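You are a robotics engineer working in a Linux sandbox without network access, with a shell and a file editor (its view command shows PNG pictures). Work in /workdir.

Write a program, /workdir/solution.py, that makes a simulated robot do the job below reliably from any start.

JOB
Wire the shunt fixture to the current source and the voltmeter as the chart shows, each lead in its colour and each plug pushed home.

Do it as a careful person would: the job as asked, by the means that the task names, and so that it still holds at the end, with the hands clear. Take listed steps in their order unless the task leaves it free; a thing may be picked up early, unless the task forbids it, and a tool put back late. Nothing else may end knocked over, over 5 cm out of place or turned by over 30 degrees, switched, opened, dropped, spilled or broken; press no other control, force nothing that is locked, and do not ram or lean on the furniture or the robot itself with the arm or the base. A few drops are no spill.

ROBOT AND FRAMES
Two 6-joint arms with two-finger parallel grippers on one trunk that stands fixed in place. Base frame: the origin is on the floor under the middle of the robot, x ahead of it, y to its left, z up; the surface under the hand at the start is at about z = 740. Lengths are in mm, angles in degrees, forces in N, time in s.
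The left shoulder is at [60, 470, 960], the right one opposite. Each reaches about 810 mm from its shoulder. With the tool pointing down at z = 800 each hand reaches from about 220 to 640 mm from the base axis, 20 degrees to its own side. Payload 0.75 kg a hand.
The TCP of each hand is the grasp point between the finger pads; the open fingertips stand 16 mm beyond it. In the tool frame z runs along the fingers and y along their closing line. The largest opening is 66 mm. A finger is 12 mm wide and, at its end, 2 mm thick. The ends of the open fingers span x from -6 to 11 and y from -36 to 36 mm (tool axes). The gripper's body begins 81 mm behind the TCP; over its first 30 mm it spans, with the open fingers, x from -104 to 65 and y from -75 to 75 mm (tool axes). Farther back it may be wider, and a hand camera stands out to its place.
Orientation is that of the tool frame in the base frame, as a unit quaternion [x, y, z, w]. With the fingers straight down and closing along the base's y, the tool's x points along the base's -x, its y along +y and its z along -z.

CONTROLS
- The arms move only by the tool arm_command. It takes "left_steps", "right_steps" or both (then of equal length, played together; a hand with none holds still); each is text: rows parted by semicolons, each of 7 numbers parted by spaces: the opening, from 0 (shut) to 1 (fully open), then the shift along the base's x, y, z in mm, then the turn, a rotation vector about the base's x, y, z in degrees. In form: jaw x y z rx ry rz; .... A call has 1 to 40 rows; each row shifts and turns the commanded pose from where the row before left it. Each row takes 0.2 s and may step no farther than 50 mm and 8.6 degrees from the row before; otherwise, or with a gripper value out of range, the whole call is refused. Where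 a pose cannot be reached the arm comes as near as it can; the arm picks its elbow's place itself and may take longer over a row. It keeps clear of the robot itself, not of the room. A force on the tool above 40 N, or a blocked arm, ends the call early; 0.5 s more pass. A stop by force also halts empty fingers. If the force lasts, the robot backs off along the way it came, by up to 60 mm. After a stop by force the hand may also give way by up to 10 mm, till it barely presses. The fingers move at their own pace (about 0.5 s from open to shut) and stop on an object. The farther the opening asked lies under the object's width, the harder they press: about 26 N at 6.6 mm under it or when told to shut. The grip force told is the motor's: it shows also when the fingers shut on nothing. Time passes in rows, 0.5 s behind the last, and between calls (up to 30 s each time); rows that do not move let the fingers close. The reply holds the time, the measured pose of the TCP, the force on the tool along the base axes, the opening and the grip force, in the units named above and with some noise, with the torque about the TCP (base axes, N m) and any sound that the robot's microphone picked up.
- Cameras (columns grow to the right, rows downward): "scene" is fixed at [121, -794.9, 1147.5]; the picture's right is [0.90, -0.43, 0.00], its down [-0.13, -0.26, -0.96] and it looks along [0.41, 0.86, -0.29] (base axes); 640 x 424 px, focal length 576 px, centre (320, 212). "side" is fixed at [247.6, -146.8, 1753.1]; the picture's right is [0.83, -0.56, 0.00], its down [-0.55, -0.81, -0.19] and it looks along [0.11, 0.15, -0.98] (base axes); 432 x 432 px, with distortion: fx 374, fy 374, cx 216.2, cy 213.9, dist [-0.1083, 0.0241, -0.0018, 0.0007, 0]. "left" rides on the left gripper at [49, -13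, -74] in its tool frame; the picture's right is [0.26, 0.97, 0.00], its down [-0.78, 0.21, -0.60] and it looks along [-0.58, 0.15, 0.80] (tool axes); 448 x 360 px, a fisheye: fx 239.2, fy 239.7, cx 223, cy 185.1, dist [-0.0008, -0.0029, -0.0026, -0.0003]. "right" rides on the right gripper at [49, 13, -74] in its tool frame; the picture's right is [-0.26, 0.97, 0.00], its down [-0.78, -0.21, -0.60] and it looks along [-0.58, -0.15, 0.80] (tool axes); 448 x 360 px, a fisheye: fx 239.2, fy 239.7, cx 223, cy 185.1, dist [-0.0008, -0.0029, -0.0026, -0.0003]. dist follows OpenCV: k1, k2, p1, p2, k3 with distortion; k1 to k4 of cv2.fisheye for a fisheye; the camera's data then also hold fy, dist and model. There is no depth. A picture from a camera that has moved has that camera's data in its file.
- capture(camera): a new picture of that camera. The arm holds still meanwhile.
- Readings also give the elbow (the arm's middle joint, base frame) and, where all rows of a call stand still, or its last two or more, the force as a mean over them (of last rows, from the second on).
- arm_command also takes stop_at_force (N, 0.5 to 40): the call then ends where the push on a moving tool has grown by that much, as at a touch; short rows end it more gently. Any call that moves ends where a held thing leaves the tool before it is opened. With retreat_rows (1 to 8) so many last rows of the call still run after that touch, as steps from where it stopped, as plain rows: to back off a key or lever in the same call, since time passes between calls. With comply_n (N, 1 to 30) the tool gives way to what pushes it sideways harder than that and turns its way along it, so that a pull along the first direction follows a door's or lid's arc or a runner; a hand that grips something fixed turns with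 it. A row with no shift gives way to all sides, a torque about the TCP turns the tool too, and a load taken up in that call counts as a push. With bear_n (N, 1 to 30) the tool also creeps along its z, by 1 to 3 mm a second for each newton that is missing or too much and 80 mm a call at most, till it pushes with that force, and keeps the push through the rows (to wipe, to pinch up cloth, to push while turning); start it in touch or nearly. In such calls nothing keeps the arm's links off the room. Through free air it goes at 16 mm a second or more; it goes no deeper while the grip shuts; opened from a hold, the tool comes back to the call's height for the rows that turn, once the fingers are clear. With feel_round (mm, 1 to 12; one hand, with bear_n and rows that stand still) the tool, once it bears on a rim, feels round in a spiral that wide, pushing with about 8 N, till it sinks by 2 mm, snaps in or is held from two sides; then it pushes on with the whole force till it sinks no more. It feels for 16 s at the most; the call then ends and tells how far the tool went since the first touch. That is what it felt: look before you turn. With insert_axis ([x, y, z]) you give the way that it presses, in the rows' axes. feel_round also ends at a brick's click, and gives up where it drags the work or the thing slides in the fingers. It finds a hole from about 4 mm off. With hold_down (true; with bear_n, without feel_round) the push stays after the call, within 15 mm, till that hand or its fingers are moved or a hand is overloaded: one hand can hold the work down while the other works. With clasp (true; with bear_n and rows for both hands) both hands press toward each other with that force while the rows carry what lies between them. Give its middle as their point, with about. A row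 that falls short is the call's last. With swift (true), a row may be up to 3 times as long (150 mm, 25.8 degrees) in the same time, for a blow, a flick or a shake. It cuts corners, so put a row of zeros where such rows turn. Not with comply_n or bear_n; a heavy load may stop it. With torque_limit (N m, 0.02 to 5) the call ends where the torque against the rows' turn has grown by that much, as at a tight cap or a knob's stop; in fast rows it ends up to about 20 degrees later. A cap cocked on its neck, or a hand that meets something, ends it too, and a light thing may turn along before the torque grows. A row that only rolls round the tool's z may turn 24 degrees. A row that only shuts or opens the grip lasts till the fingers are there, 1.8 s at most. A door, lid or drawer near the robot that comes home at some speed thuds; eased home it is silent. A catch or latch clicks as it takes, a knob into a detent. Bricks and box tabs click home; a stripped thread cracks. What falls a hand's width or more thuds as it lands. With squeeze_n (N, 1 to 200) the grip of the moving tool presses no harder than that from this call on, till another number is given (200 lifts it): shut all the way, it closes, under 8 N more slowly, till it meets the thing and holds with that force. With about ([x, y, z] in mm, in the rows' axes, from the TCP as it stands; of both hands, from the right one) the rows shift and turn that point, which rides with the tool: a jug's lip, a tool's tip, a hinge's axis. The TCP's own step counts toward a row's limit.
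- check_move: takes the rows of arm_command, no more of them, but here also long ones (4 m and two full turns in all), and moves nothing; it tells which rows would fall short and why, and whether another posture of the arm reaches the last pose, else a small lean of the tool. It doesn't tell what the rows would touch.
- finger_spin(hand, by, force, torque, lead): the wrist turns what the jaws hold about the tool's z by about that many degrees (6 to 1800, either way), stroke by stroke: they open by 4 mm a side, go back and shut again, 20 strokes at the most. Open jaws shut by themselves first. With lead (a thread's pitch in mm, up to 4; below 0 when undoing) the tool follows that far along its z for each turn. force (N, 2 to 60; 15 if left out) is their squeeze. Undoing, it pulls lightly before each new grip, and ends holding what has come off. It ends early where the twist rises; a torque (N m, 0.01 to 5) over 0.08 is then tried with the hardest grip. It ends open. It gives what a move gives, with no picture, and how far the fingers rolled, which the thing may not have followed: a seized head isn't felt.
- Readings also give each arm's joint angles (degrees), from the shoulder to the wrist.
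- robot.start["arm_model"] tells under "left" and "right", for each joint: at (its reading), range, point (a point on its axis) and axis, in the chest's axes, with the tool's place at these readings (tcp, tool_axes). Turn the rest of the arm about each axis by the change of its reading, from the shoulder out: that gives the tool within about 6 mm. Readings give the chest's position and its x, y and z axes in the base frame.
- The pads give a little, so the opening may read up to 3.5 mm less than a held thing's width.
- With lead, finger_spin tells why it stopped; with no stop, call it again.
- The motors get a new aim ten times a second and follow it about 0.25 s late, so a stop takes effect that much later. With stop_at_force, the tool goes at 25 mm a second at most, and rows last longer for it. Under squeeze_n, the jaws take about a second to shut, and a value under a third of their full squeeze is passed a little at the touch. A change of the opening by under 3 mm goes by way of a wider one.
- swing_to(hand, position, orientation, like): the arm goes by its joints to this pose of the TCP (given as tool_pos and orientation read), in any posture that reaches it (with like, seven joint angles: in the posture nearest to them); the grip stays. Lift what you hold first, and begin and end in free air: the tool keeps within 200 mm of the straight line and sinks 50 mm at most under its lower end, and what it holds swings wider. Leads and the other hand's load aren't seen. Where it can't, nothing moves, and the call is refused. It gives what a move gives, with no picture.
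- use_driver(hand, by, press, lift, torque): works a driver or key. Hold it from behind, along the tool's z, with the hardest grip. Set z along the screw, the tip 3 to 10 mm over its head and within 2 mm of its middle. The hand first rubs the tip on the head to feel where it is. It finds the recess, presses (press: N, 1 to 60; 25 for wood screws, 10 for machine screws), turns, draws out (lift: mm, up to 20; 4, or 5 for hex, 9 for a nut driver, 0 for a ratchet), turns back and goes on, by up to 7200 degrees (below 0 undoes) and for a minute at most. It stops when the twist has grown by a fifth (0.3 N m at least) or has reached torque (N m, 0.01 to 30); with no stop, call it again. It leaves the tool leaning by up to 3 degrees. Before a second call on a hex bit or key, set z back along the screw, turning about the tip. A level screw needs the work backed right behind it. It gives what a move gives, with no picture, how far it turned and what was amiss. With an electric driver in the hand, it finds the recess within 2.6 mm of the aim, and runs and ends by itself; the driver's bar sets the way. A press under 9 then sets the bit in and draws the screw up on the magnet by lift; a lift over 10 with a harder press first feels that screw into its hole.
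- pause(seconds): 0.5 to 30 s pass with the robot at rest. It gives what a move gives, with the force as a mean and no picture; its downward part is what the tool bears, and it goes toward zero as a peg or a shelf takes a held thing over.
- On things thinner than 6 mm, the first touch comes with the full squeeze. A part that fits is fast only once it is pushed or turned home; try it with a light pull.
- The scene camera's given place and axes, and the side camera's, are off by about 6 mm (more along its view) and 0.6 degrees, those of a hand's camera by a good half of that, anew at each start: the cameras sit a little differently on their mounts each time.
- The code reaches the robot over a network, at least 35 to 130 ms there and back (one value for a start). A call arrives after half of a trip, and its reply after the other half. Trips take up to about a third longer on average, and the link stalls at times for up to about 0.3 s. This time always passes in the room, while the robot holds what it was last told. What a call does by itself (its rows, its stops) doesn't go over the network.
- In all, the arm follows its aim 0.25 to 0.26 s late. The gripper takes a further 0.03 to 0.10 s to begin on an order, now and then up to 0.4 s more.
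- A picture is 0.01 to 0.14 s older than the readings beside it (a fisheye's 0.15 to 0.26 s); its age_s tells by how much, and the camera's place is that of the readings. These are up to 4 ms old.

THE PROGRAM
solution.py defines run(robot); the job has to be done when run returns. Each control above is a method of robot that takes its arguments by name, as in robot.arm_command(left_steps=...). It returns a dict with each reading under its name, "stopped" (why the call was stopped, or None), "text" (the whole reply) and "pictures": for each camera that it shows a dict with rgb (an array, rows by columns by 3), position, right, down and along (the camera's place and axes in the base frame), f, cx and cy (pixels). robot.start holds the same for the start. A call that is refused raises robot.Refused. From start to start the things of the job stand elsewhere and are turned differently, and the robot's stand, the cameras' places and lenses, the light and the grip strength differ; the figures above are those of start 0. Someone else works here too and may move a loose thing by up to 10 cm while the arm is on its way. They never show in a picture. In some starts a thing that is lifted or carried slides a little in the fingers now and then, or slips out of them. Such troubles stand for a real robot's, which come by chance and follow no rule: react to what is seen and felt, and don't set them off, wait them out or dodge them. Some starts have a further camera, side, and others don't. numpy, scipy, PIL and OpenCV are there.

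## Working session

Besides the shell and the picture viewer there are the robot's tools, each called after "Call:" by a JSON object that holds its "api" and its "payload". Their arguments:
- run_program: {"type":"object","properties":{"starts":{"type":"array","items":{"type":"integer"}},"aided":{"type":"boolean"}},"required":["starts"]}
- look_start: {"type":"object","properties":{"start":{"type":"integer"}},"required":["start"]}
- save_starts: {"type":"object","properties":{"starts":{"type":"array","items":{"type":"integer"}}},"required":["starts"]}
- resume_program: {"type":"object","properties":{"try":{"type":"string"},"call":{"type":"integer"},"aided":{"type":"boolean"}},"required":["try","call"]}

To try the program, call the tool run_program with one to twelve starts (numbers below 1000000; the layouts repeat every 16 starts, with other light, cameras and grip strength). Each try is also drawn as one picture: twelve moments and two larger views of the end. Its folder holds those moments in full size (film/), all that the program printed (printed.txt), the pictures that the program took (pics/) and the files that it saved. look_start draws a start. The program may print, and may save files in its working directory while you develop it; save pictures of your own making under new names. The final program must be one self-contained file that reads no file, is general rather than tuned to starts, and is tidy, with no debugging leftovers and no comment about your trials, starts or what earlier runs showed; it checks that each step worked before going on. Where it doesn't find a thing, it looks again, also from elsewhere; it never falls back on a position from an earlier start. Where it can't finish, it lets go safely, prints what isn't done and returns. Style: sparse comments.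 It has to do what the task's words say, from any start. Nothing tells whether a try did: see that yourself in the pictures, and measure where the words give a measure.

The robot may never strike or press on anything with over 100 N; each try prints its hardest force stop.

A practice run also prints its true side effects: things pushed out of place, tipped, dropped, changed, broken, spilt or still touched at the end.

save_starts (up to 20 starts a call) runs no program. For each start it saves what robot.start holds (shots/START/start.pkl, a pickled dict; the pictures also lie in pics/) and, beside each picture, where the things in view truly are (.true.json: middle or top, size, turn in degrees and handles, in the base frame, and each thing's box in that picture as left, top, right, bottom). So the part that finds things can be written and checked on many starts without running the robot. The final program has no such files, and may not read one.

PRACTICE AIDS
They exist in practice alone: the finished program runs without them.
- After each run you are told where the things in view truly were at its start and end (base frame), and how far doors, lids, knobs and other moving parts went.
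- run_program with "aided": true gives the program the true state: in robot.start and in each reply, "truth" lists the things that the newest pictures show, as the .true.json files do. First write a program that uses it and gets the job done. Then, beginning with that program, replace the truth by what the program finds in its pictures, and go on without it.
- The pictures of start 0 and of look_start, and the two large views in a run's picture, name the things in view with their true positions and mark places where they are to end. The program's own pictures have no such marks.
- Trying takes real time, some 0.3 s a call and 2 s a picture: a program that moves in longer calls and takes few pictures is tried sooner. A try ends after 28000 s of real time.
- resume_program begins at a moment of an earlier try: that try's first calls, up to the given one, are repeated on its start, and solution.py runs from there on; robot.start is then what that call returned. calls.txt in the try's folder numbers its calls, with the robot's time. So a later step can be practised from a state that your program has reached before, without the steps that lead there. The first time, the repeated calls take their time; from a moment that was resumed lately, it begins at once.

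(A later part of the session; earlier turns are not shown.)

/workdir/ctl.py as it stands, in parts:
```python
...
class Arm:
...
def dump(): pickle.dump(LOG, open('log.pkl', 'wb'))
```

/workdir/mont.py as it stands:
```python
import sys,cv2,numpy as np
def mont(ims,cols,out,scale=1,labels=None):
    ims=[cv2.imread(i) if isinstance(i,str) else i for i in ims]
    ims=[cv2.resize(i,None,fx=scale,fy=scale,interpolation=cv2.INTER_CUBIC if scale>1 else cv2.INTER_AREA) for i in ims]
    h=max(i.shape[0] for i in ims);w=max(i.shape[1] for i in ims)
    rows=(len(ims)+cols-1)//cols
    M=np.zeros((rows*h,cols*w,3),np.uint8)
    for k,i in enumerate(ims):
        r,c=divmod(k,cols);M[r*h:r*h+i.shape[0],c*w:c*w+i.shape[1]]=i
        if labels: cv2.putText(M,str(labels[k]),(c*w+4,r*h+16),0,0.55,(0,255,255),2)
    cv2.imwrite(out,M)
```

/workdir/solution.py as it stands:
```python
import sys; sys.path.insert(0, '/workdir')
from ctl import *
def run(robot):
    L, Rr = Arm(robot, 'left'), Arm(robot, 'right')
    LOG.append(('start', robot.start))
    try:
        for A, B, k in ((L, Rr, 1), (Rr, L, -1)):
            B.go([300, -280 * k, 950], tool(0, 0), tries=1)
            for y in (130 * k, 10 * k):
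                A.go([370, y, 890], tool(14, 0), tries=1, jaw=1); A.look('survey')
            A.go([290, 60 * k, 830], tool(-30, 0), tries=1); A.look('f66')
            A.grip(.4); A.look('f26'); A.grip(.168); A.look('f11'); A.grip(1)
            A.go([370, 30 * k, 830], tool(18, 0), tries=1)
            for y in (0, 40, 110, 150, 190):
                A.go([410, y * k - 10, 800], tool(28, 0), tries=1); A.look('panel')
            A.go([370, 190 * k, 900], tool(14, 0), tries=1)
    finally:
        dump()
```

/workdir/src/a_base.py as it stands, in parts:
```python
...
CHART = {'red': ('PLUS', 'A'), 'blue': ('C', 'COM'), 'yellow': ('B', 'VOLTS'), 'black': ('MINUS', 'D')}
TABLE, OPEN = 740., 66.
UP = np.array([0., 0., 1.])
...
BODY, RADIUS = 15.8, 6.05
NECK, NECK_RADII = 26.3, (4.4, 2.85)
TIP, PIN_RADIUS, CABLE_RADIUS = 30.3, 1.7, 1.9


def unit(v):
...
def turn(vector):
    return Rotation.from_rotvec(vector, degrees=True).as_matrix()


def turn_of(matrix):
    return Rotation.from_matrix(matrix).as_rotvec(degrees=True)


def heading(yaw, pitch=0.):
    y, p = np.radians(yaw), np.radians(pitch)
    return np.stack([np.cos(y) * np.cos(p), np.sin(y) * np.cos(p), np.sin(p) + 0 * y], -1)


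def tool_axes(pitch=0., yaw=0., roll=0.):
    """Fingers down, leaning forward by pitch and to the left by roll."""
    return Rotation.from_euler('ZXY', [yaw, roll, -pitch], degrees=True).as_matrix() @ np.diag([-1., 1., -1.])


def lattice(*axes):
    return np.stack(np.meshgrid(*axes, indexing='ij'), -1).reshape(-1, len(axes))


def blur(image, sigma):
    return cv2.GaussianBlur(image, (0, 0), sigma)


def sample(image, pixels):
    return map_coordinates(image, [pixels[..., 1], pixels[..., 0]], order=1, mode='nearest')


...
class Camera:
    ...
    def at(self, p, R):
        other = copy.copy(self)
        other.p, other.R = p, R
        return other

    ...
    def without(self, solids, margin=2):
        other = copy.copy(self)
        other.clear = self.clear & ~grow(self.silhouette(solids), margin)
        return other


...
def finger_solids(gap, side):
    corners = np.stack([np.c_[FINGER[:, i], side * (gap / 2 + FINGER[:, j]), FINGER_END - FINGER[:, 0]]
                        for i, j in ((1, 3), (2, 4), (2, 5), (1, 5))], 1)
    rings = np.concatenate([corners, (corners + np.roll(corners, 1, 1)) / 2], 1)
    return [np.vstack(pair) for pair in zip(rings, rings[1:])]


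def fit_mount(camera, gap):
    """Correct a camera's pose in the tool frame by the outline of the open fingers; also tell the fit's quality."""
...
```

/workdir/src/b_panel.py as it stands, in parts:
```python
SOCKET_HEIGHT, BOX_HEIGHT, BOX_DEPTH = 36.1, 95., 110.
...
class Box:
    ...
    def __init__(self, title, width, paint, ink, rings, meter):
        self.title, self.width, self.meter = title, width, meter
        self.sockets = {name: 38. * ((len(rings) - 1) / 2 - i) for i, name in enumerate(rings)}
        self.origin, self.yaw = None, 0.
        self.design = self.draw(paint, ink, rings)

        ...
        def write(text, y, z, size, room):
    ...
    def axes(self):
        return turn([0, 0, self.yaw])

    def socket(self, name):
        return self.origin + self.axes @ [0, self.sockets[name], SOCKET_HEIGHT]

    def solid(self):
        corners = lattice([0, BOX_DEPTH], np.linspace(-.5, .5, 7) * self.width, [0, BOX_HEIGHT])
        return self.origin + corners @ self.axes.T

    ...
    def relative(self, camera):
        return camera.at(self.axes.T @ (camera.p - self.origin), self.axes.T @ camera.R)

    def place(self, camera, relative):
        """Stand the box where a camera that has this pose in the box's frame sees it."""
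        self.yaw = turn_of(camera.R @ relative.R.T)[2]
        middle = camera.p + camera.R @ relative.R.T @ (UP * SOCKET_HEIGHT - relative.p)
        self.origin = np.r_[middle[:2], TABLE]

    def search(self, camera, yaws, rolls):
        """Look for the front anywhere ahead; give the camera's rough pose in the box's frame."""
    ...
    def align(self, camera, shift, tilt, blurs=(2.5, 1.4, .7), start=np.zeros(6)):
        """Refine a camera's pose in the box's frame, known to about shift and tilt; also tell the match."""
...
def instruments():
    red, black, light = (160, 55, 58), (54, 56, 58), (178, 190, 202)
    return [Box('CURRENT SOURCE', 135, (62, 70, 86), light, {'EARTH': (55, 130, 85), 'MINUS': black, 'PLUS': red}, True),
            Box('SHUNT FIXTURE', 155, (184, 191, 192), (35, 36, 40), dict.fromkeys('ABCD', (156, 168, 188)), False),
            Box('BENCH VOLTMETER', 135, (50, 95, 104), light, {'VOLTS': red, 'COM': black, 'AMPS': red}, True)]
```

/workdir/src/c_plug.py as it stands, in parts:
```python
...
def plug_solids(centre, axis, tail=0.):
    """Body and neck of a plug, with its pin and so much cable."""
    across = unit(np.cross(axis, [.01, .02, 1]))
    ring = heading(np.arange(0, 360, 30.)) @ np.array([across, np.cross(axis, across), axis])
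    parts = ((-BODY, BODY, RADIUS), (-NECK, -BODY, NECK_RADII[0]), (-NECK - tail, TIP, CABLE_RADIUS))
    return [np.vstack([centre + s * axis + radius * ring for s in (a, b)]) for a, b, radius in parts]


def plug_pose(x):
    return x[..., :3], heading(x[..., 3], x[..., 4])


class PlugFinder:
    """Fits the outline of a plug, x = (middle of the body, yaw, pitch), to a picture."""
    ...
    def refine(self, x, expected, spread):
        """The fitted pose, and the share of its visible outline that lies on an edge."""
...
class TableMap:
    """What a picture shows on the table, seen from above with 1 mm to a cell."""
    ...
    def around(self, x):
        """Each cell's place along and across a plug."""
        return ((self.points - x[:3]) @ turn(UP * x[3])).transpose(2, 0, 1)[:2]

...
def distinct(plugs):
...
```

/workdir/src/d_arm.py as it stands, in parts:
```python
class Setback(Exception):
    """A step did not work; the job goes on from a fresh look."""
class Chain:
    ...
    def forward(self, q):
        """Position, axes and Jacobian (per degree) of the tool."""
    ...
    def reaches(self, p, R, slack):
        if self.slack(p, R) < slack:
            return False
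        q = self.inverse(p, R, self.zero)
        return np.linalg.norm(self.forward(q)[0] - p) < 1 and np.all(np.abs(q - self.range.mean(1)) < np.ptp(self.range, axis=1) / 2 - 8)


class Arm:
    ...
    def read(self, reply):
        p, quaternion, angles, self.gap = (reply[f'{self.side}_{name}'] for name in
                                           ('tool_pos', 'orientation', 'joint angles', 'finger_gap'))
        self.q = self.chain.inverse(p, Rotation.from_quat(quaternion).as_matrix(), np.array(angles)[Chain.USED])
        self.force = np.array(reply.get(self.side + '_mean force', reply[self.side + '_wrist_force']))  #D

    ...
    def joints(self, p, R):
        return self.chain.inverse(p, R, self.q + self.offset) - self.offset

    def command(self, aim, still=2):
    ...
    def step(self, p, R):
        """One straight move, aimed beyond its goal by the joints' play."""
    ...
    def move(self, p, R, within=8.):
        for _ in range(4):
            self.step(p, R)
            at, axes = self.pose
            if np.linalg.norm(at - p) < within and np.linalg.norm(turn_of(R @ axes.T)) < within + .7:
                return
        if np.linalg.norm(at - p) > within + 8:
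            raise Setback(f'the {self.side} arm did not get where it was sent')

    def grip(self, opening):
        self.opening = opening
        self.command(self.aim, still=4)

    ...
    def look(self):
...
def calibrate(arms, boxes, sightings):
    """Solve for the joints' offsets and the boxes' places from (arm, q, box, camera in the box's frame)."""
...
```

View /workdir/v/a.png

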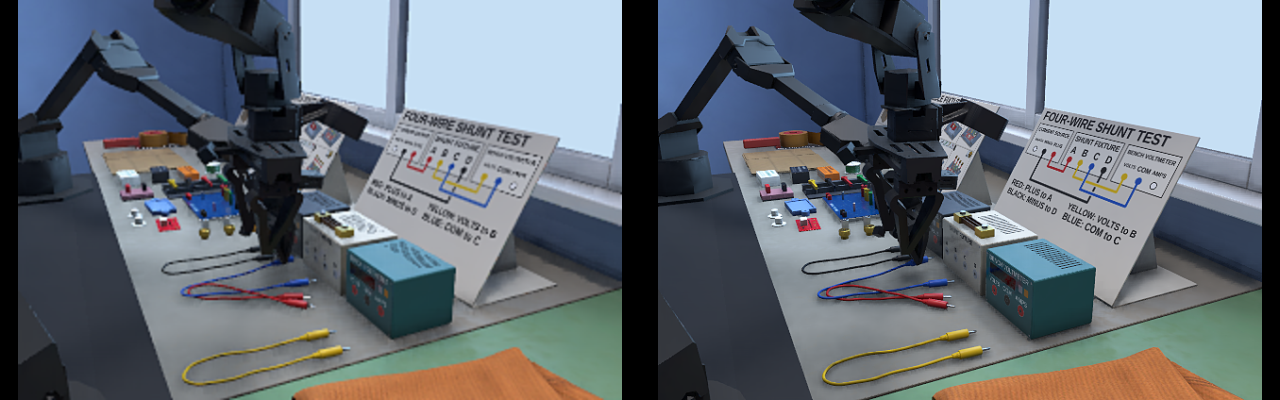

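```bash
cd /workdir; cat > src/e_job.py <<'E'
LEAN = tool_axes(18)
GRASP = np.array([4., 0, -11.8, 0, 0])
HAND = np.vstack(finger_solids(26, 1) + finger_solids(26, -1)
                 + [lattice(np.linspace(-104, 65, 6), np.linspace(-75, 75, 6), [-81])])
LYING, CARRIED = TABLE + RADIUS, TABLE + 58


def hand_pose(centre, yaw, roll, held):
    """The tool's pose that puts a plug level at centre; held is the plug's x as seen from the upright hand."""
    R = turn(UP * yaw) @ turn([roll, 0, 0]) @ turn([0, held[4], 0]) @ turn(UP * -held[3])
    return centre - R @ held[:3], R @ LEAN


def table_grasp(roll, along=GRASP[0], across=0., opening=22.):
    """The grasp of a lying plug that just sets the lower fingertip on the table."""
    lower = opening / 2 + 2.4 - np.sign(roll) * -across
    return np.array([along, across, GRASP[2] - lower * abs(np.sin(np.radians(roll))), 0, 0])


class Bench:
    def __init__(self, robot):
        self.arms = [Arm(robot, side) for side in ('left', 'right')]
        self.boxes = instruments()
        self.box_of = {name: box for box in self.boxes for name in box.sockets}
        self.colour_of = {name: colour for colour, names in CHART.items() for name in names}
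        self.wired, self.failures, self.arm, self.held = set(), [], None, None

    # Getting about

    def use(self, arm):
        """Park the other arm."""
        if self.arm is not arm:
            if self.arm:
                self.park(self.arm)
            self.arm = arm

    def rise(self, arm, height):
        p, R = arm.pose
        if p[2] < height - 5:
            arm.move(np.r_[p[:2], height], R)

    def park(self, arm):
        self.rise(arm, TABLE + 80)
        arm.opening = OPEN
        arm.move(np.array([300, 280 * arm.sign, TABLE + 210]), tool_axes())

    def view(self, arm, p, R):
        self.use(arm)
        self.rise(arm, TABLE + 70)
        arm.opening = OPEN
        arm.move(np.array(p, float), R)
        return arm.look()

    def overview(self, arm, y, x=320.):
        return self.view(arm, [x, y, TABLE + 187], tool_axes(20))

    def fits(self, arm, p, R, slack=14):
        if not arm.chain.reaches(p, R, slack):
            return False
        for box in self.boxes:
            x, y, z = ((p + HAND @ R.T - box.origin) @ box.axes).T
            if np.any((x > -2) & (x < BOX_DEPTH) & (np.abs(y) < box.width / 2 + 2) & (z < box.top + 4)):
                return False
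        return True

    def roll_for(self, arm, centre, yaw, held, limit):
        """The least roll that brings a plug there within the arm's reach, or None."""
        for slack in (24, 14):
            for roll in sorted(np.arange(-limit, limit + 1, 2.), key=abs):
                if self.fits(arm, *hand_pose(centre, yaw, roll, held), slack):
                    if slack == 14 or abs(roll) <= limit / 2:
                        return roll
                    break

    def roll_on_table(self, arm, plug):
        return self.roll_for(arm, np.r_[plug[:2], LYING], plug[3], GRASP, 12)

    def roll_at_socket(self, arm, name, held=GRASP):
        box = self.box_of[name]
        return self.roll_for(arm, self.home(name), box.yaw, held, 22)

    def home(self, name):
        box = self.box_of[name]
        return box.socket(name) - SEATED * box.axes[:, 0]

    # Finding the instruments and the leads

    def find(self, box, camera):
        """The camera's pose in the frame of a box that may stand anywhere, or None."""
        rough = box.search(camera, (-7, 0, 7), (-6, 0, 6))
        if rough:
            seen, match = box.align(rough, 15, 6)
            say('find', box.title, camera.p, match)  #D
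            return seen if match > .85 else None

    def track(self, box, camera, shift=12, tilt=4, least=.85):
        seen, match = box.align(box.relative(camera), shift, tilt)
        say('track', box.title, match, seen.p - box.relative(camera).p, turn_of(seen.R @ box.relative(camera).R.T))  #D
        return seen if match > least else None

    def prepare(self):
        """Calibrate each hand's camera on its fingers, then the arms on the instruments' fronts."""
        for arm in self.arms:
            self.park(arm)
        for arm in self.arms:
            nominal = arm.mount
            for x, y, pitch in ((290, 60, -30), (300, 150, -22), (330, 0, -35), (290, 60, -15)):
                self.view(arm, [x, y * arm.sign, TABLE + 90], tool_axes(pitch))
                nominal.rgb = arm.mount.rgb
                arm.mount, quality = fit_mount(nominal, arm.gap)
                say('mount', arm.side, arm.mount.p - nominal.p, turn_of(arm.mount.R @ nominal.R.T), quality)  #D
                if quality > .85:
                    break
        sightings = []
        for y, box in itertools.product((150, -150, 0, 75, -75, 225, -225), [None]):
            missing = [box for box in self.boxes if box.origin is None]
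            if not missing:
                break
            arm = self.arms[y <= 0]
            camera = self.overview(arm, y)
            for box in missing:
                seen = self.find(box, camera)
                if seen:
                    box.place(camera, seen)
                    sightings.append((arm, arm.q, box, seen))
                    break
        if len(sightings) < len(self.boxes):
            raise Setback('an instrument was not found')
        ordered = sorted(self.boxes, key=lambda box: box.origin[1])
        for arm in self.arms[::-1]:
            for box in ordered[::-arm.sign][:2]:
                for back, across, height, yaw, roll in ((95, 35, 70, -10, 0), (120, -25, 85, 10, -10)):
                    p = box.origin + box.axes @ [-back, across * arm.sign, height]
                    R = tool_axes(28, box.yaw + yaw * arm.sign, roll * arm.sign)
                    if not self.fits(arm, p, R):
                        continue
                    camera = self.view(arm, p, R)
                    seen = self.track(box, camera, 15, 6) or self.find(box, camera)
                    if seen:
                        sightings.append((arm, arm.q, box, box.align(seen, 30, 10, (.7,))[0]))
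                        misfit = calibrate(self.arms, self.boxes, sightings)
        say('calibrated', misfit, [arm.offset for arm in self.arms], [(box.origin, box.yaw) for box in self.boxes])  #D

    def survey(self, views):
        """Top views of the table, with the instruments' places brought up to date."""
        maps = []
        for x, y in views:
            camera = self.overview(self.arms[y < 0], y, x)
            for box in self.boxes:
                if abs(box.origin[1] - y) < 60:
                    seen = self.track(box, camera) or self.find(box, camera)
                    if seen:
                        box.place(camera, seen)
            maps.append(TableMap(self.tabletop(camera), (380, 0), (160, 350)))
        return maps

    def tabletop(self, camera):
        plugs = [plug_solids(self.home(name), self.box_of[name].axes[:, 0]) for name in self.wired]
        return camera.without([box.solid() for box in self.boxes] + sum(plugs, []))

    def loose_plugs(self):
        """The plugs still on the table, each with its socket."""
        wanted = {colour: [name for name in names if name not in self.wired] for colour, names in CHART.items()}
        found, self.maps = {colour: [] for colour in CHART}, []
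        outer = sorted(box.origin[1] for box in self.boxes)[::2]
        first = [(320, y) for y in outer[::-self.arm.sign]]
        for views in (first, [(320, -1)], [(270, 110), (270, -110)], [(330, 260), (330, -260)]):
            for table in self.survey(views):
                self.maps.append(table)
                for colour in CHART:
                    if wanted[colour]:
                        found[colour] = distinct(found[colour] + table.plugs(colour))
            if all(sum(quality > .55 for _, quality in found[colour]) >= len(wanted[colour]) for colour in CHART):
                break
        say('loose', {colour: [np.r_[x, quality].round(2).tolist() for x, quality in found[colour]] for colour in CHART})  #D
        pairs = []
        for colour, names in wanted.items():
            plugs = sorted((x for x, _ in found[colour][:len(names)]), key=lambda x: x[1])
            if len(plugs) == 1:
                names = [min(names, key=lambda name: abs(self.home(name)[1] - plugs[0][1]))]
            pairs += zip(plugs, sorted(names, key=lambda name: self.home(name)[1]))
        return pairs

    # Planning

    def choose(self, pairs):
        """The next plug, its socket, the arm that picks it up and the arm that plugs it in."""
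        options = []
        for plug, name in pairs:
            picks = {arm: self.roll_on_table(arm, plug) for arm in self.arms}
            sets = {arm: self.roll_at_socket(arm, name) for arm in self.arms}
            shaded = sum(np.clip(1.5 - abs(y) / 30, 0, 1) * np.clip((x + 90) / 60, 0, 1) for x, y, _ in
                         (other[:3] - self.home(name) for other, _ in pairs if other is not plug))
            travel = self.home(name)[1] - plug[1]
            crossing = any(0 < (other[1] - plug[1]) / travel < 1 for other, socket in pairs
                           if self.colour_of[socket] == self.colour_of[name])
            for picker, setter in itertools.product(self.arms, repeat=2):
                if picks[picker] is not None and sets[setter] is not None:
                    effort = 2 * (picker is not setter) + abs(picks[picker]) / 12 + abs(sets[setter]) / 40
                    order = 2 * shaded + crossing + 1.5 * self.failures.count(name) - plug[0] / 100
                    options.append((effort, order, plug, name, picker, setter))
        best = {}
        for option in sorted(options, key=lambda option: option[0]):
            best.setdefault(option[3], option)
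        if not best:
            raise Setback('no plug is in sight and within reach')
        say('options', [(o[3], round(o[0], 1), round(o[1], 1), o[4].side[0], o[5].side[0]) for o in best.values()])  #D
        return min(best.values(), key=lambda option: option[1] - .7 * option[0])[2:]

    def relay_spot(self, plug, picker, setter):
        """A free place on the table that both arms reach."""
        table = self.maps[0]
        seen = np.sum([other.seen for other in self.maps], axis=0)
        taken = (np.sum([other.taken for other in self.maps], axis=0) + .3 * (seen == 0)) / np.maximum(seen, 1)
        s, r = table.around(plug)
        taken[(np.abs(s) < 35) & (np.abs(r) < 10)] = 0
        taken, spots = blur(taken.astype(np.float32), 4), []
        for x, y, yaw in lattice(np.arange(330, 451, 8.), np.arange(-100, 101, 6.), [-15, 0, 15]):
            centre = np.array([x, y, LYING])
            give, take = (arm.chain.slack(*hand_pose(centre, yaw, roll * arm.sign, GRASP))
                          for arm, roll in ((picker, -8), (setter, 0)))
            if give > 16 and take > 16:
                cells = centre - table.corner + lattice(np.arange(-24, 31, 6.), np.arange(-18, 19, 6.), [0]) @ turn(UP * -yaw)
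                spots.append((8 * sample(taken, cells[:, 1::-1]).mean() - min(take, 50) / 50 - x / 200 + abs(yaw) / 100, x, y, yaw))
        for _, x, y, yaw in sorted(spots):
            spot = np.array([x, y, LYING, yaw, 0])
            if all(self.roll_on_table(arm, spot) is not None for arm in self.arms):
                return spot
        raise Setback('there is no place to hand the plug over')

    # Handling a plug

    def hover(self, arm, plug, colour):
        """Look closely at a lying plug from above it; give its pose, the roll to take it with and the top view."""
        self.use(arm)
        self.rise(arm, TABLE + 70)
        arm.opening = 40
        for _ in range(3):
            roll = self.roll_on_table(arm, plug)
            if roll is None:
                raise Setback(f'the {colour} plug is out of reach')
            arm.move(*hand_pose(np.r_[plug[:2], LYING + 52], plug[3], roll, GRASP))
            table = TableMap(self.tabletop(arm.look()), plug[:2].round(), (90, 90))
            near = [(np.linalg.norm(x[:2] - plug[:2]), x, quality) for x, quality in table.plugs(colour) if quality > .5]
            say('hover', plug, roll, near)  #D
            if not near:
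                raise Setback(f'the {colour} plug is not where it was')
            distance, found, _ = min(near, key=lambda fit: fit[0])
            settled = distance < 14 and heading(found[3]) @ heading(plug[3]) > .95
            plug = found
            if settled:
                return plug, roll, table
        raise Setback(f'the {colour} plug does not lie still')

    @staticmethod
    def clearance(table, plug):
        """Where along the plug, and how far to each side of it, the fingertips come down most freely."""
        s, r = table.around(plug)
        options = []
        for along in (GRASP[0], 0., 8., -4.):
            band, cost, sides = np.abs(s + along - 1.2) < 8, .012 * abs(along - GRASP[0]), []
            for side in (1, -1):
                def crowd(room):
                    return table.taken[band & (side * r > 7.5) & (side * r < room + 4.5)].sum() / 100 - .03 * room
                sides.append(min((7.2, 8.5, 10., 11.5), key=crowd))
                cost += crowd(sides[-1])
            options.append((cost, along, *sides))
        say('clearance', np.round(options, 2).tolist())  #D
        return min(options)[1:]

    def pick(self, arm, plug, colour):
        plug, roll, table = self.hover(arm, plug, colour)
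        along, left, right = self.clearance(table, plug)
        held = table_grasp(roll, along, (right - left) / 2, left + right)
        p, R = hand_pose(np.r_[plug[:2], LYING], plug[3], roll, held)
        arm.opening = left + right
        arm.move(p + 16 * UP, R, within=1)
        arm.step(p - 1.2 * UP, R)
        say('down', arm.pose[0] - p, arm.gap, arm.force)  #D
        if arm.pose[0][2] > p[2] + .7:
            arm.step(p - 1.2 * UP, R)
            say('down', arm.pose[0] - p, arm.gap, arm.force)  #D
        if arm.pose[0][2] > p[2] + 3.5:
            raise Setback(f'something lies in the way of the {colour} plug')
        arm.grip(0)
        say('grip', arm.pose[0] - p, arm.gap)  #D
        if not 9 < arm.gap < 13:
            raise Setback(f'the fingers did not close on the {colour} plug alone')
        self.held = held * [1, 0, 1, 1, 1]
        s, r = table.around(plug)
        if table.taken[(s > 4 - along) & (s < TIP + 2) & (np.abs(r) > 8) & (np.abs(r) < 12)].sum() > 25:
            arm.move(p - (TIP + along) * heading(plug[3]) + UP, R)
        self.rise(arm, CARRIED - self.held[2])

    def inspect(self, camera, colour, fresh):
        """Bring the plug's place between the fingers up to date."""
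        arm = self.arm
        if not 9 < arm.gap < 13:
            self.held = None
            raise Setback(f'the {colour} plug slipped out')
        finder = PlugFinder(camera.at(LEAN @ arm.mount.p, LEAN @ arm.mount.R), colour)
        expected = self.held * [1, 0, 1, 0, 1]
        if not fresh:
            held, quality = finder.refine(self.held, expected, (1.5, .5, .7, 1.5, 2))
            fresh = quality < .75 * self.quality
            say('held', held, quality)  #D
        if fresh:
            changes = lattice(np.arange(-8, 8.1), [-.7, 0, .7], np.arange(-3, 3.1), [0], np.arange(-15, 15.1, 3))
            held, quality = finder.refine(finder.search(expected, changes), expected, (4, .5, 1.5, 1.5, 6))
            self.quality = quality
            say('held fresh', held, quality)  #D
        if quality < .3:
            raise Setback(f'the {colour} plug cannot be made out in the hand')
        self.held = held

    def plug_in_hand(self):
        p, R = self.arm.pose
        centre, axis = plug_pose(self.held)
        return p + R @ LEAN.T @ centre, R @ LEAN.T @ axis

    def lay(self, spot):
        arm = self.arm
        roll = self.roll_on_table(arm, spot) or 0.
        held = np.r_[self.held[:2], table_grasp(roll, opening=14)[2], 0, 0]
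        p, R = hand_pose(np.r_[spot[:2], LYING], spot[3], roll, held)
        arm.move(p + (CARRIED - LYING) * UP, R)
        arm.move(p + 12 * UP, R)
        arm.step(p, R)
        say('lay', spot, roll, arm.pose[0] - p, arm.gap)  #D
        self.held = None
        arm.grip(19)
        self.rise(arm, TABLE + 70)

    def approach(self, name):
        """Bring the pin just before its socket, by sight; give the socket's mouth and the roll."""
        arm, box, colour = self.arm, self.box_of[name], self.colour_of[name]
        mouth, roll = box.socket(name), None
        for count, (distance, height) in enumerate([(85, 15), (26, 0), (11, 0), (3, 0), (9, 0), (3, 0), (9, 0), (3, 0)]):
            if roll is None or count == 1:
                roll = self.roll_at_socket(arm, name, self.held)
            if roll is None or abs(self.held[4]) > 14:
                raise Setback(f'the {colour} plug cannot be brought to {name} in this grasp')
            pose = hand_pose(mouth - (TIP + distance) * box.axes[:, 0] + height * UP, box.yaw, roll, self.held)
            if count == 0:
                arm.move(np.r_[pose[0][:2], max(pose[0][2], arm.pose[0][2])], pose[1])
            else:
                arm.step(*pose)
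            if distance == 9:
                continue
            camera = arm.look()
            self.inspect(camera, colour, fresh=count == 0)
            camera = camera.without(plug_solids(*self.plug_in_hand(), tail=40), 3)
            seen = self.track(box, camera, 4, .7, .6)
            if seen:
                mouth = camera.p + camera.R @ seen.R.T @ ([0, box.sockets[name], SOCKET_HEIGHT] - seen.p)
            elif count:
                raise Setback(f'socket {name} is not where it was')
            centre, axis = self.plug_in_hand()
            miss = (centre + TIP * axis - mouth) @ box.axes
            say('approach', distance, 'roll', roll, 'miss', miss, 'axis', axis @ box.axes, 'mouth', mouth - box.socket(name), truth(name))  #D
            if distance == 3 and np.hypot(*miss[1:]) < .7 + .15 * (count - 3):
                return mouth, roll
        raise Setback(f'the pin does not come to socket {name}')

    def push(self, name, mouth, roll):
        """Press the plug along the socket's axis, giving the soft joints the lead that the force takes up."""
        arm, box = self.arm, self.box_of[name]
        inward = box.axes[:, 0]

        def depth():
            centre, axis = self.plug_in_hand()
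            return (centre + TIP * axis - mouth) @ inward

        force, stalled = 0., 0
        for _ in range(30):
            before = depth()
            goal = arm.joints(*hand_pose(mouth + (before + 1.5 - TIP) * inward, box.yaw, roll, self.held))
            jacobian = arm.chain.forward(goal)[2]
            play = np.clip(np.linalg.solve(jacobian, np.r_[inward, 0, 0, 0]) / .02, -1, 1) * arm.PLAY
            give = np.degrees(jacobian[:3].T @ inward) / 1000 / arm.STIFFNESS
            arm.command(goal + play + give * force)
            gained = depth() - before
            centre, axis = self.plug_in_hand()  #D
            say('push F %.1f' % force, (centre + TIP * axis - mouth) @ box.axes, axis @ box.axes, arm.force, truth(name), heard())  #D
            stalled = stalled + 1 if gained < .3 else 0
            if (force >= 14 and stalled >= 2) or (force >= 7 and depth() < 2):
                break
            force = float(np.clip(force + np.clip(1.5 * (1.5 - gained), -1.5, 2), 0, 14))
        reached = depth()
        for share in (.5, 0):
            arm.command(arm.q + play + give * force * share)
        say('unloaded', depth(), arm.force, truth(name))  #D
        arm.aim = arm.q + play
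        return reached

    def plug_in(self, name):
        arm, box = self.arm, self.box_of[name]
        for _ in range(3):
            mouth, roll = self.approach(name)
            if self.push(name, mouth, roll) > 4:
                break
            p, R = arm.pose
            arm.move(p - 20 * box.axes[:, 0], R)
        else:
            raise Setback(f'the pin does not enter socket {name}')
        self.held = None
        arm.grip(22)
        say('released', truth(name))  #D
        self.wired.add(name)
        self.check(name)

    def check(self, name):
        """How far a plug stands out of its socket, or None if it is not there."""
        arm, box = self.arm, self.box_of[name]
        self.rise(arm, TABLE + 85)
        roll = self.roll_at_socket(arm, name)
        p, R = hand_pose(self.home(name) + 45 * UP - 8 * box.axes[:, 0], box.yaw, roll, GRASP)
        camera = self.view(arm, p, R)
        seen = self.track(box, self.tabletop(camera).at(camera.p, camera.R) and camera, 4, .7, .6)
        if not seen:
            return None
        finder = PlugFinder(seen, self.colour_of[name])
        home = np.array([-SEATED, box.sockets[name], SOCKET_HEIGHT, 0, 0])
        x = finder.search(home, lattice(np.arange(-12, 2.1, .5), [-.5, 0, .5], [0], [0], [0]))
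        x, quality = finder.refine(x, home, (10, .5, .3, 2, 2))
        say('check', name, x - home, quality, truth(name))  #D
        return home[0] - x[0]

    def recover(self):
        arm = self.arm
        if self.held is not None and 9 < arm.gap < 13:
            centre, axis = self.plug_in_hand()
            spot = np.r_[min(centre[0], min(box.origin[0] for box in self.boxes) - 85), centre[1], LYING, 0, 0]
            p, R = arm.pose
            arm.move(p + [spot[0] - centre[0], 0, 0], R)
            self.lay(spot)
        self.held = None
        if arm.opening < 19:
            arm.grip(19)
        self.rise(arm, TABLE + 80)

    def work(self):
        self.prepare()
        for _ in range(24):
            if len(self.wired) == len(self.colour_of):
                break
            name = None
            try:
                plug, name, picker, setter = self.choose(self.loose_plugs())
                say('=====', name, plug, picker.side, setter.side)  #D
                colour = self.colour_of[name]
                if picker is not setter:
                    spot = self.relay_spot(plug, picker, setter)
                    self.pick(picker, plug, colour)
                    self.lay(spot)
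                    plug = spot
                self.pick(setter, plug, colour)
                self.plug_in(name)
            except Setback as setback:
                print('Trying again:', setback)
                say('SETBACK', setback)  #D
                self.failures.append(name)
                self.recover()
        for arm in self.arms:
            self.park(arm)


def run(robot):
    Bench(robot).work()
E
cat > src/z_dev.py <<'E'


import pickle as _pickle, time as _time, traceback as _tb
np.set_printoptions(precision=2, suppress=True, linewidth=250, legacy='1.25')
_OUT = None
_LOG = []
_TRUE = {}


def say(*a):
    print(len(_LOG) - 1, *a, file=_OUT, flush=True)


def heard():
    return [l for l in _LOG[-1][2]['text'].split('\n') if not l.startswith(('left', 'right', 'chest', 't:'))]


def truth(name):
    i = [n for n, v in (('current source', 'EARTH MINUS PLUS'), ('shunt fixture', 'A B C D'), ('bench voltmeter', 'VOLTS COM AMPS')) if name in v.split()][0]
    if i not in _TRUE: return ''
    b = _TRUE[i]; R = turn(UP * (b['yaw'] + 90)); y = {'MINUS': 0, 'PLUS': -38, 'A': 57, 'B': 19, 'C': -19, 'D': -57, 'VOLTS': 38, 'COM': 0}[name]
    S = np.r_[b['centre'][:2], 776.1] + R @ [-55, y, 0]
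    col = [c for c in CHART if name in CHART[c]][0]
    P = [t for t in _LOG[-1][2].get('truth') or [] if t['name'] == col + ' banana plug']
    if not P: return 'T none'
    t = min(P, key=lambda t: np.linalg.norm(t['centre'] - S))
    return 'T %s yaw %.0f tilt %s box %s' % (((t['centre'] - S) @ R).round(1), (t['yaw'] - b['yaw'] + 90) % 180 - 90, t['tilt'], b['centre'][:2])


class _Logged:
    def __init__(self, robot):
        self._r, self.start, self.Refused = robot, robot.start, robot.Refused
        self._note('start', {}, robot.start)

    def _note(self, name, kw, o):
        o = dict(o); o['pictures'] = {k: dict(p, rgb=cv2.imencode('.png', np.ascontiguousarray(p['rgb']))[1]) for k, p in (o.get('pictures') or {}).items()}
        _LOG.append((name, kw, o))
        for t in o.get('truth') or []: _TRUE[t['name']] = t

    def __getattr__(self, name):
        def call(**kw):
            o = getattr(self._r, name)(**kw); self._note(name, kw, o); return o
        return call


_run = run


def run(robot):
    global _OUT
    _OUT = open('out.txt', 'w'); t0, c0 = _time.time(), _time.process_time()
    try:
        _run(_Logged(robot))
    except Exception:
        say(_tb.format_exc()); print(_tb.format_exc()[-600:])
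    finally:
        say('real', _time.time() - t0, 'cpu', _time.process_time() - c0, 'pictures', sum(e[0] == 'capture' for e in _LOG))
        _pickle.dump(_LOG, open('log.pkl', 'wb'))
E
cat > build.py <<'E'
import sys,glob,re
final='final' in sys.argv
s=''.join(open(f).read() for f in sorted(glob.glob('/workdir/src/*.py')) if not(final and 'z_dev' in f))
if final: s=''.join(l for l in s.splitlines(True) if not l.rstrip().endswith('#D'))
open('/workdir/solution.py','w').write(s);compile(s,'solution.py','exec');print(len(s.splitlines()),'lines')
E
python3 - <<'E'
s=open('/workdir/src/a_base.py').read()
s=s.replace("TIP, PIN_RADIUS, CABLE_RADIUS = 30.3, 1.7, 1.9\n","TIP, PIN_RADIUS, CABLE_RADIUS = 30.3, 1.7, 1.9\nSEATED = 16.\n")
open('/workdir/src/a_base.py','w').write(s)
s=open('/workdir/src/b_panel.py').read()
s=s.replace("        self.origin, self.yaw = None, 0.\n","        self.top = BOX_HEIGHT if meter else BOX_HEIGHT + 19\n        self.origin, self.yaw = None, 0.\n")
open('/workdir/src/b_panel.py','w').write(s)
s=open('/workdir/src/e_job.py').read()
s=s.replace("for _ in range(24):\n            if len(self.wired) ==","for _ in range(4):\n            if len(self.wired) ==")
s=s.replace("        for y, box in itertools.product((150, -150, 0, 75, -75, 225, -225), [None]):","        for y in (150, -150, 0, 75, -75, 225, -225):")
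s=s.replace("self.track(box, self.tabletop(camera).at(camera.p, camera.R) and camera, 4, .7, .6)","self.track(box, camera, 4, .7, .6)")
s=s.replace("np.sign(roll) * -across","np.sign(roll) * across")
s=s.replace("self.arms[y <= 0]","self.arms[int(y <= 0)]").replace("self.arms[y < 0]","self.arms[int(y < 0)]")
open('/workdir/src/e_job.py','w').write(s)
E
python3 build.py; python3 -c "
from off import *
exec(open('src/e_job.py').read())
# which finger is lower under roll, and sign of roll towards own shoulder
p,R=hand_pose(np.zeros(3),0,-10,GRASP);print(-200*R[:,2], R@[0,13,16],R@[0,-13,16], tool_axes(18,0,-10)-R)
"
```

```text
1174 lines
[-61.8   33.03 187.32] [  4.94  10.16 -17.24] [  4.94 -15.44 -12.73] [[ 0.  0. -0.]
 [ 0. -0.  0.]
 [ 0. -0.  0.]]
```

Call:
{"api": "run_program", "payload": {"starts": [0], "aided": true}}

```text
start 0: the program ran to its end; ended at 431 s after 282 calls; force stops 0; side effects: none; picture: runs/009_start0/film.png
truly, at the start (base frame, mm): red patch lead middle [325.0, -21.0, 747.0]; red banana plug middle [426.0, -59.0, 747.0], turned 75.0 degrees; red banana plug middle [423.0, -87.0, 746.0], turned 54.0 degrees; black patch lead middle [329.0, 148.0, 743.0]; black banana plug middle [446.0, 165.0, 746.0], turned -94.0 degrees; black banana plug middle [443.0, 117.0, 746.0], turned -94.0 degrees; yellow patch lead middle [295.0, -201.0, 743.0]; yellow banana plug middle [412.0, -185.0, 746.0], turned -94.0 degrees; yellow banana plug middle [408.0, -233.0, 746.0], turned -94.0 degrees; blue patch lead middle [332.0, 6.0, 744.0]; blue banana plug middle [448.0, 34.0, 746.0], turned -88.0 degrees; blue banana plug middle [447.0, -14.0, 746.0], turned -91.0 degrees; brass thumb nut middle [365.0, 287.0, 750.0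], turned -90.0 degrees; current source middle [554.0, 153.0, 787.0], turned -86.0 degrees; brass thumb nut middle [420.0, 287.0, 750.0], turned -90.0 degrees; bench voltmeter middle [554.0, -170.0, 787.0], turned -89.0 degrees
truly, at the end (base frame, mm): red patch lead middle [379.0, 8.0, 755.0]; red banana plug middle [494.0, 105.0, 776.0], turned 98.0 degrees; red banana plug middle [377.0, -136.0, 746.0], turned 13.0 degrees; black patch lead middle [371.0, -39.0, 754.0]; black banana plug middle [397.0, 99.0, 746.0], turned -51.0 degrees; black banana plug middle [521.0, -74.0, 776.0], turned -80.0 degrees; yellow patch lead middle [295.0, -204.0, 743.0]; yellow banana plug middle [408.0, -212.0, 746.0], turned -107.0 degrees; yellow banana plug middle [408.0, -233.0, 746.0], turned -94.0 degrees; blue patch lead middle [381.0, -29.0, 749.0]; blue banana plug middle [498.0, 18.0, 746.0], turned -126.0 degrees; blue banana plug middle [419.0, -185.0, 747.0], turned -114.0 degrees; brass thumb nut middle [365.0, 287.0, 750.0], turned -90.0 degrees; steel pillar middle [380.0, 340.0, 752.0], turned -90.0 degrees; brass thumb nut middle [420.0, 287.0, 750.0], turned -90.0 degrees; steel pillar middle [430.0, 340.0, 752.0], turned -90.0 degrees
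Trying again: socket MINUS is not where it was
Trying again: the pin does not come to socket COM
```

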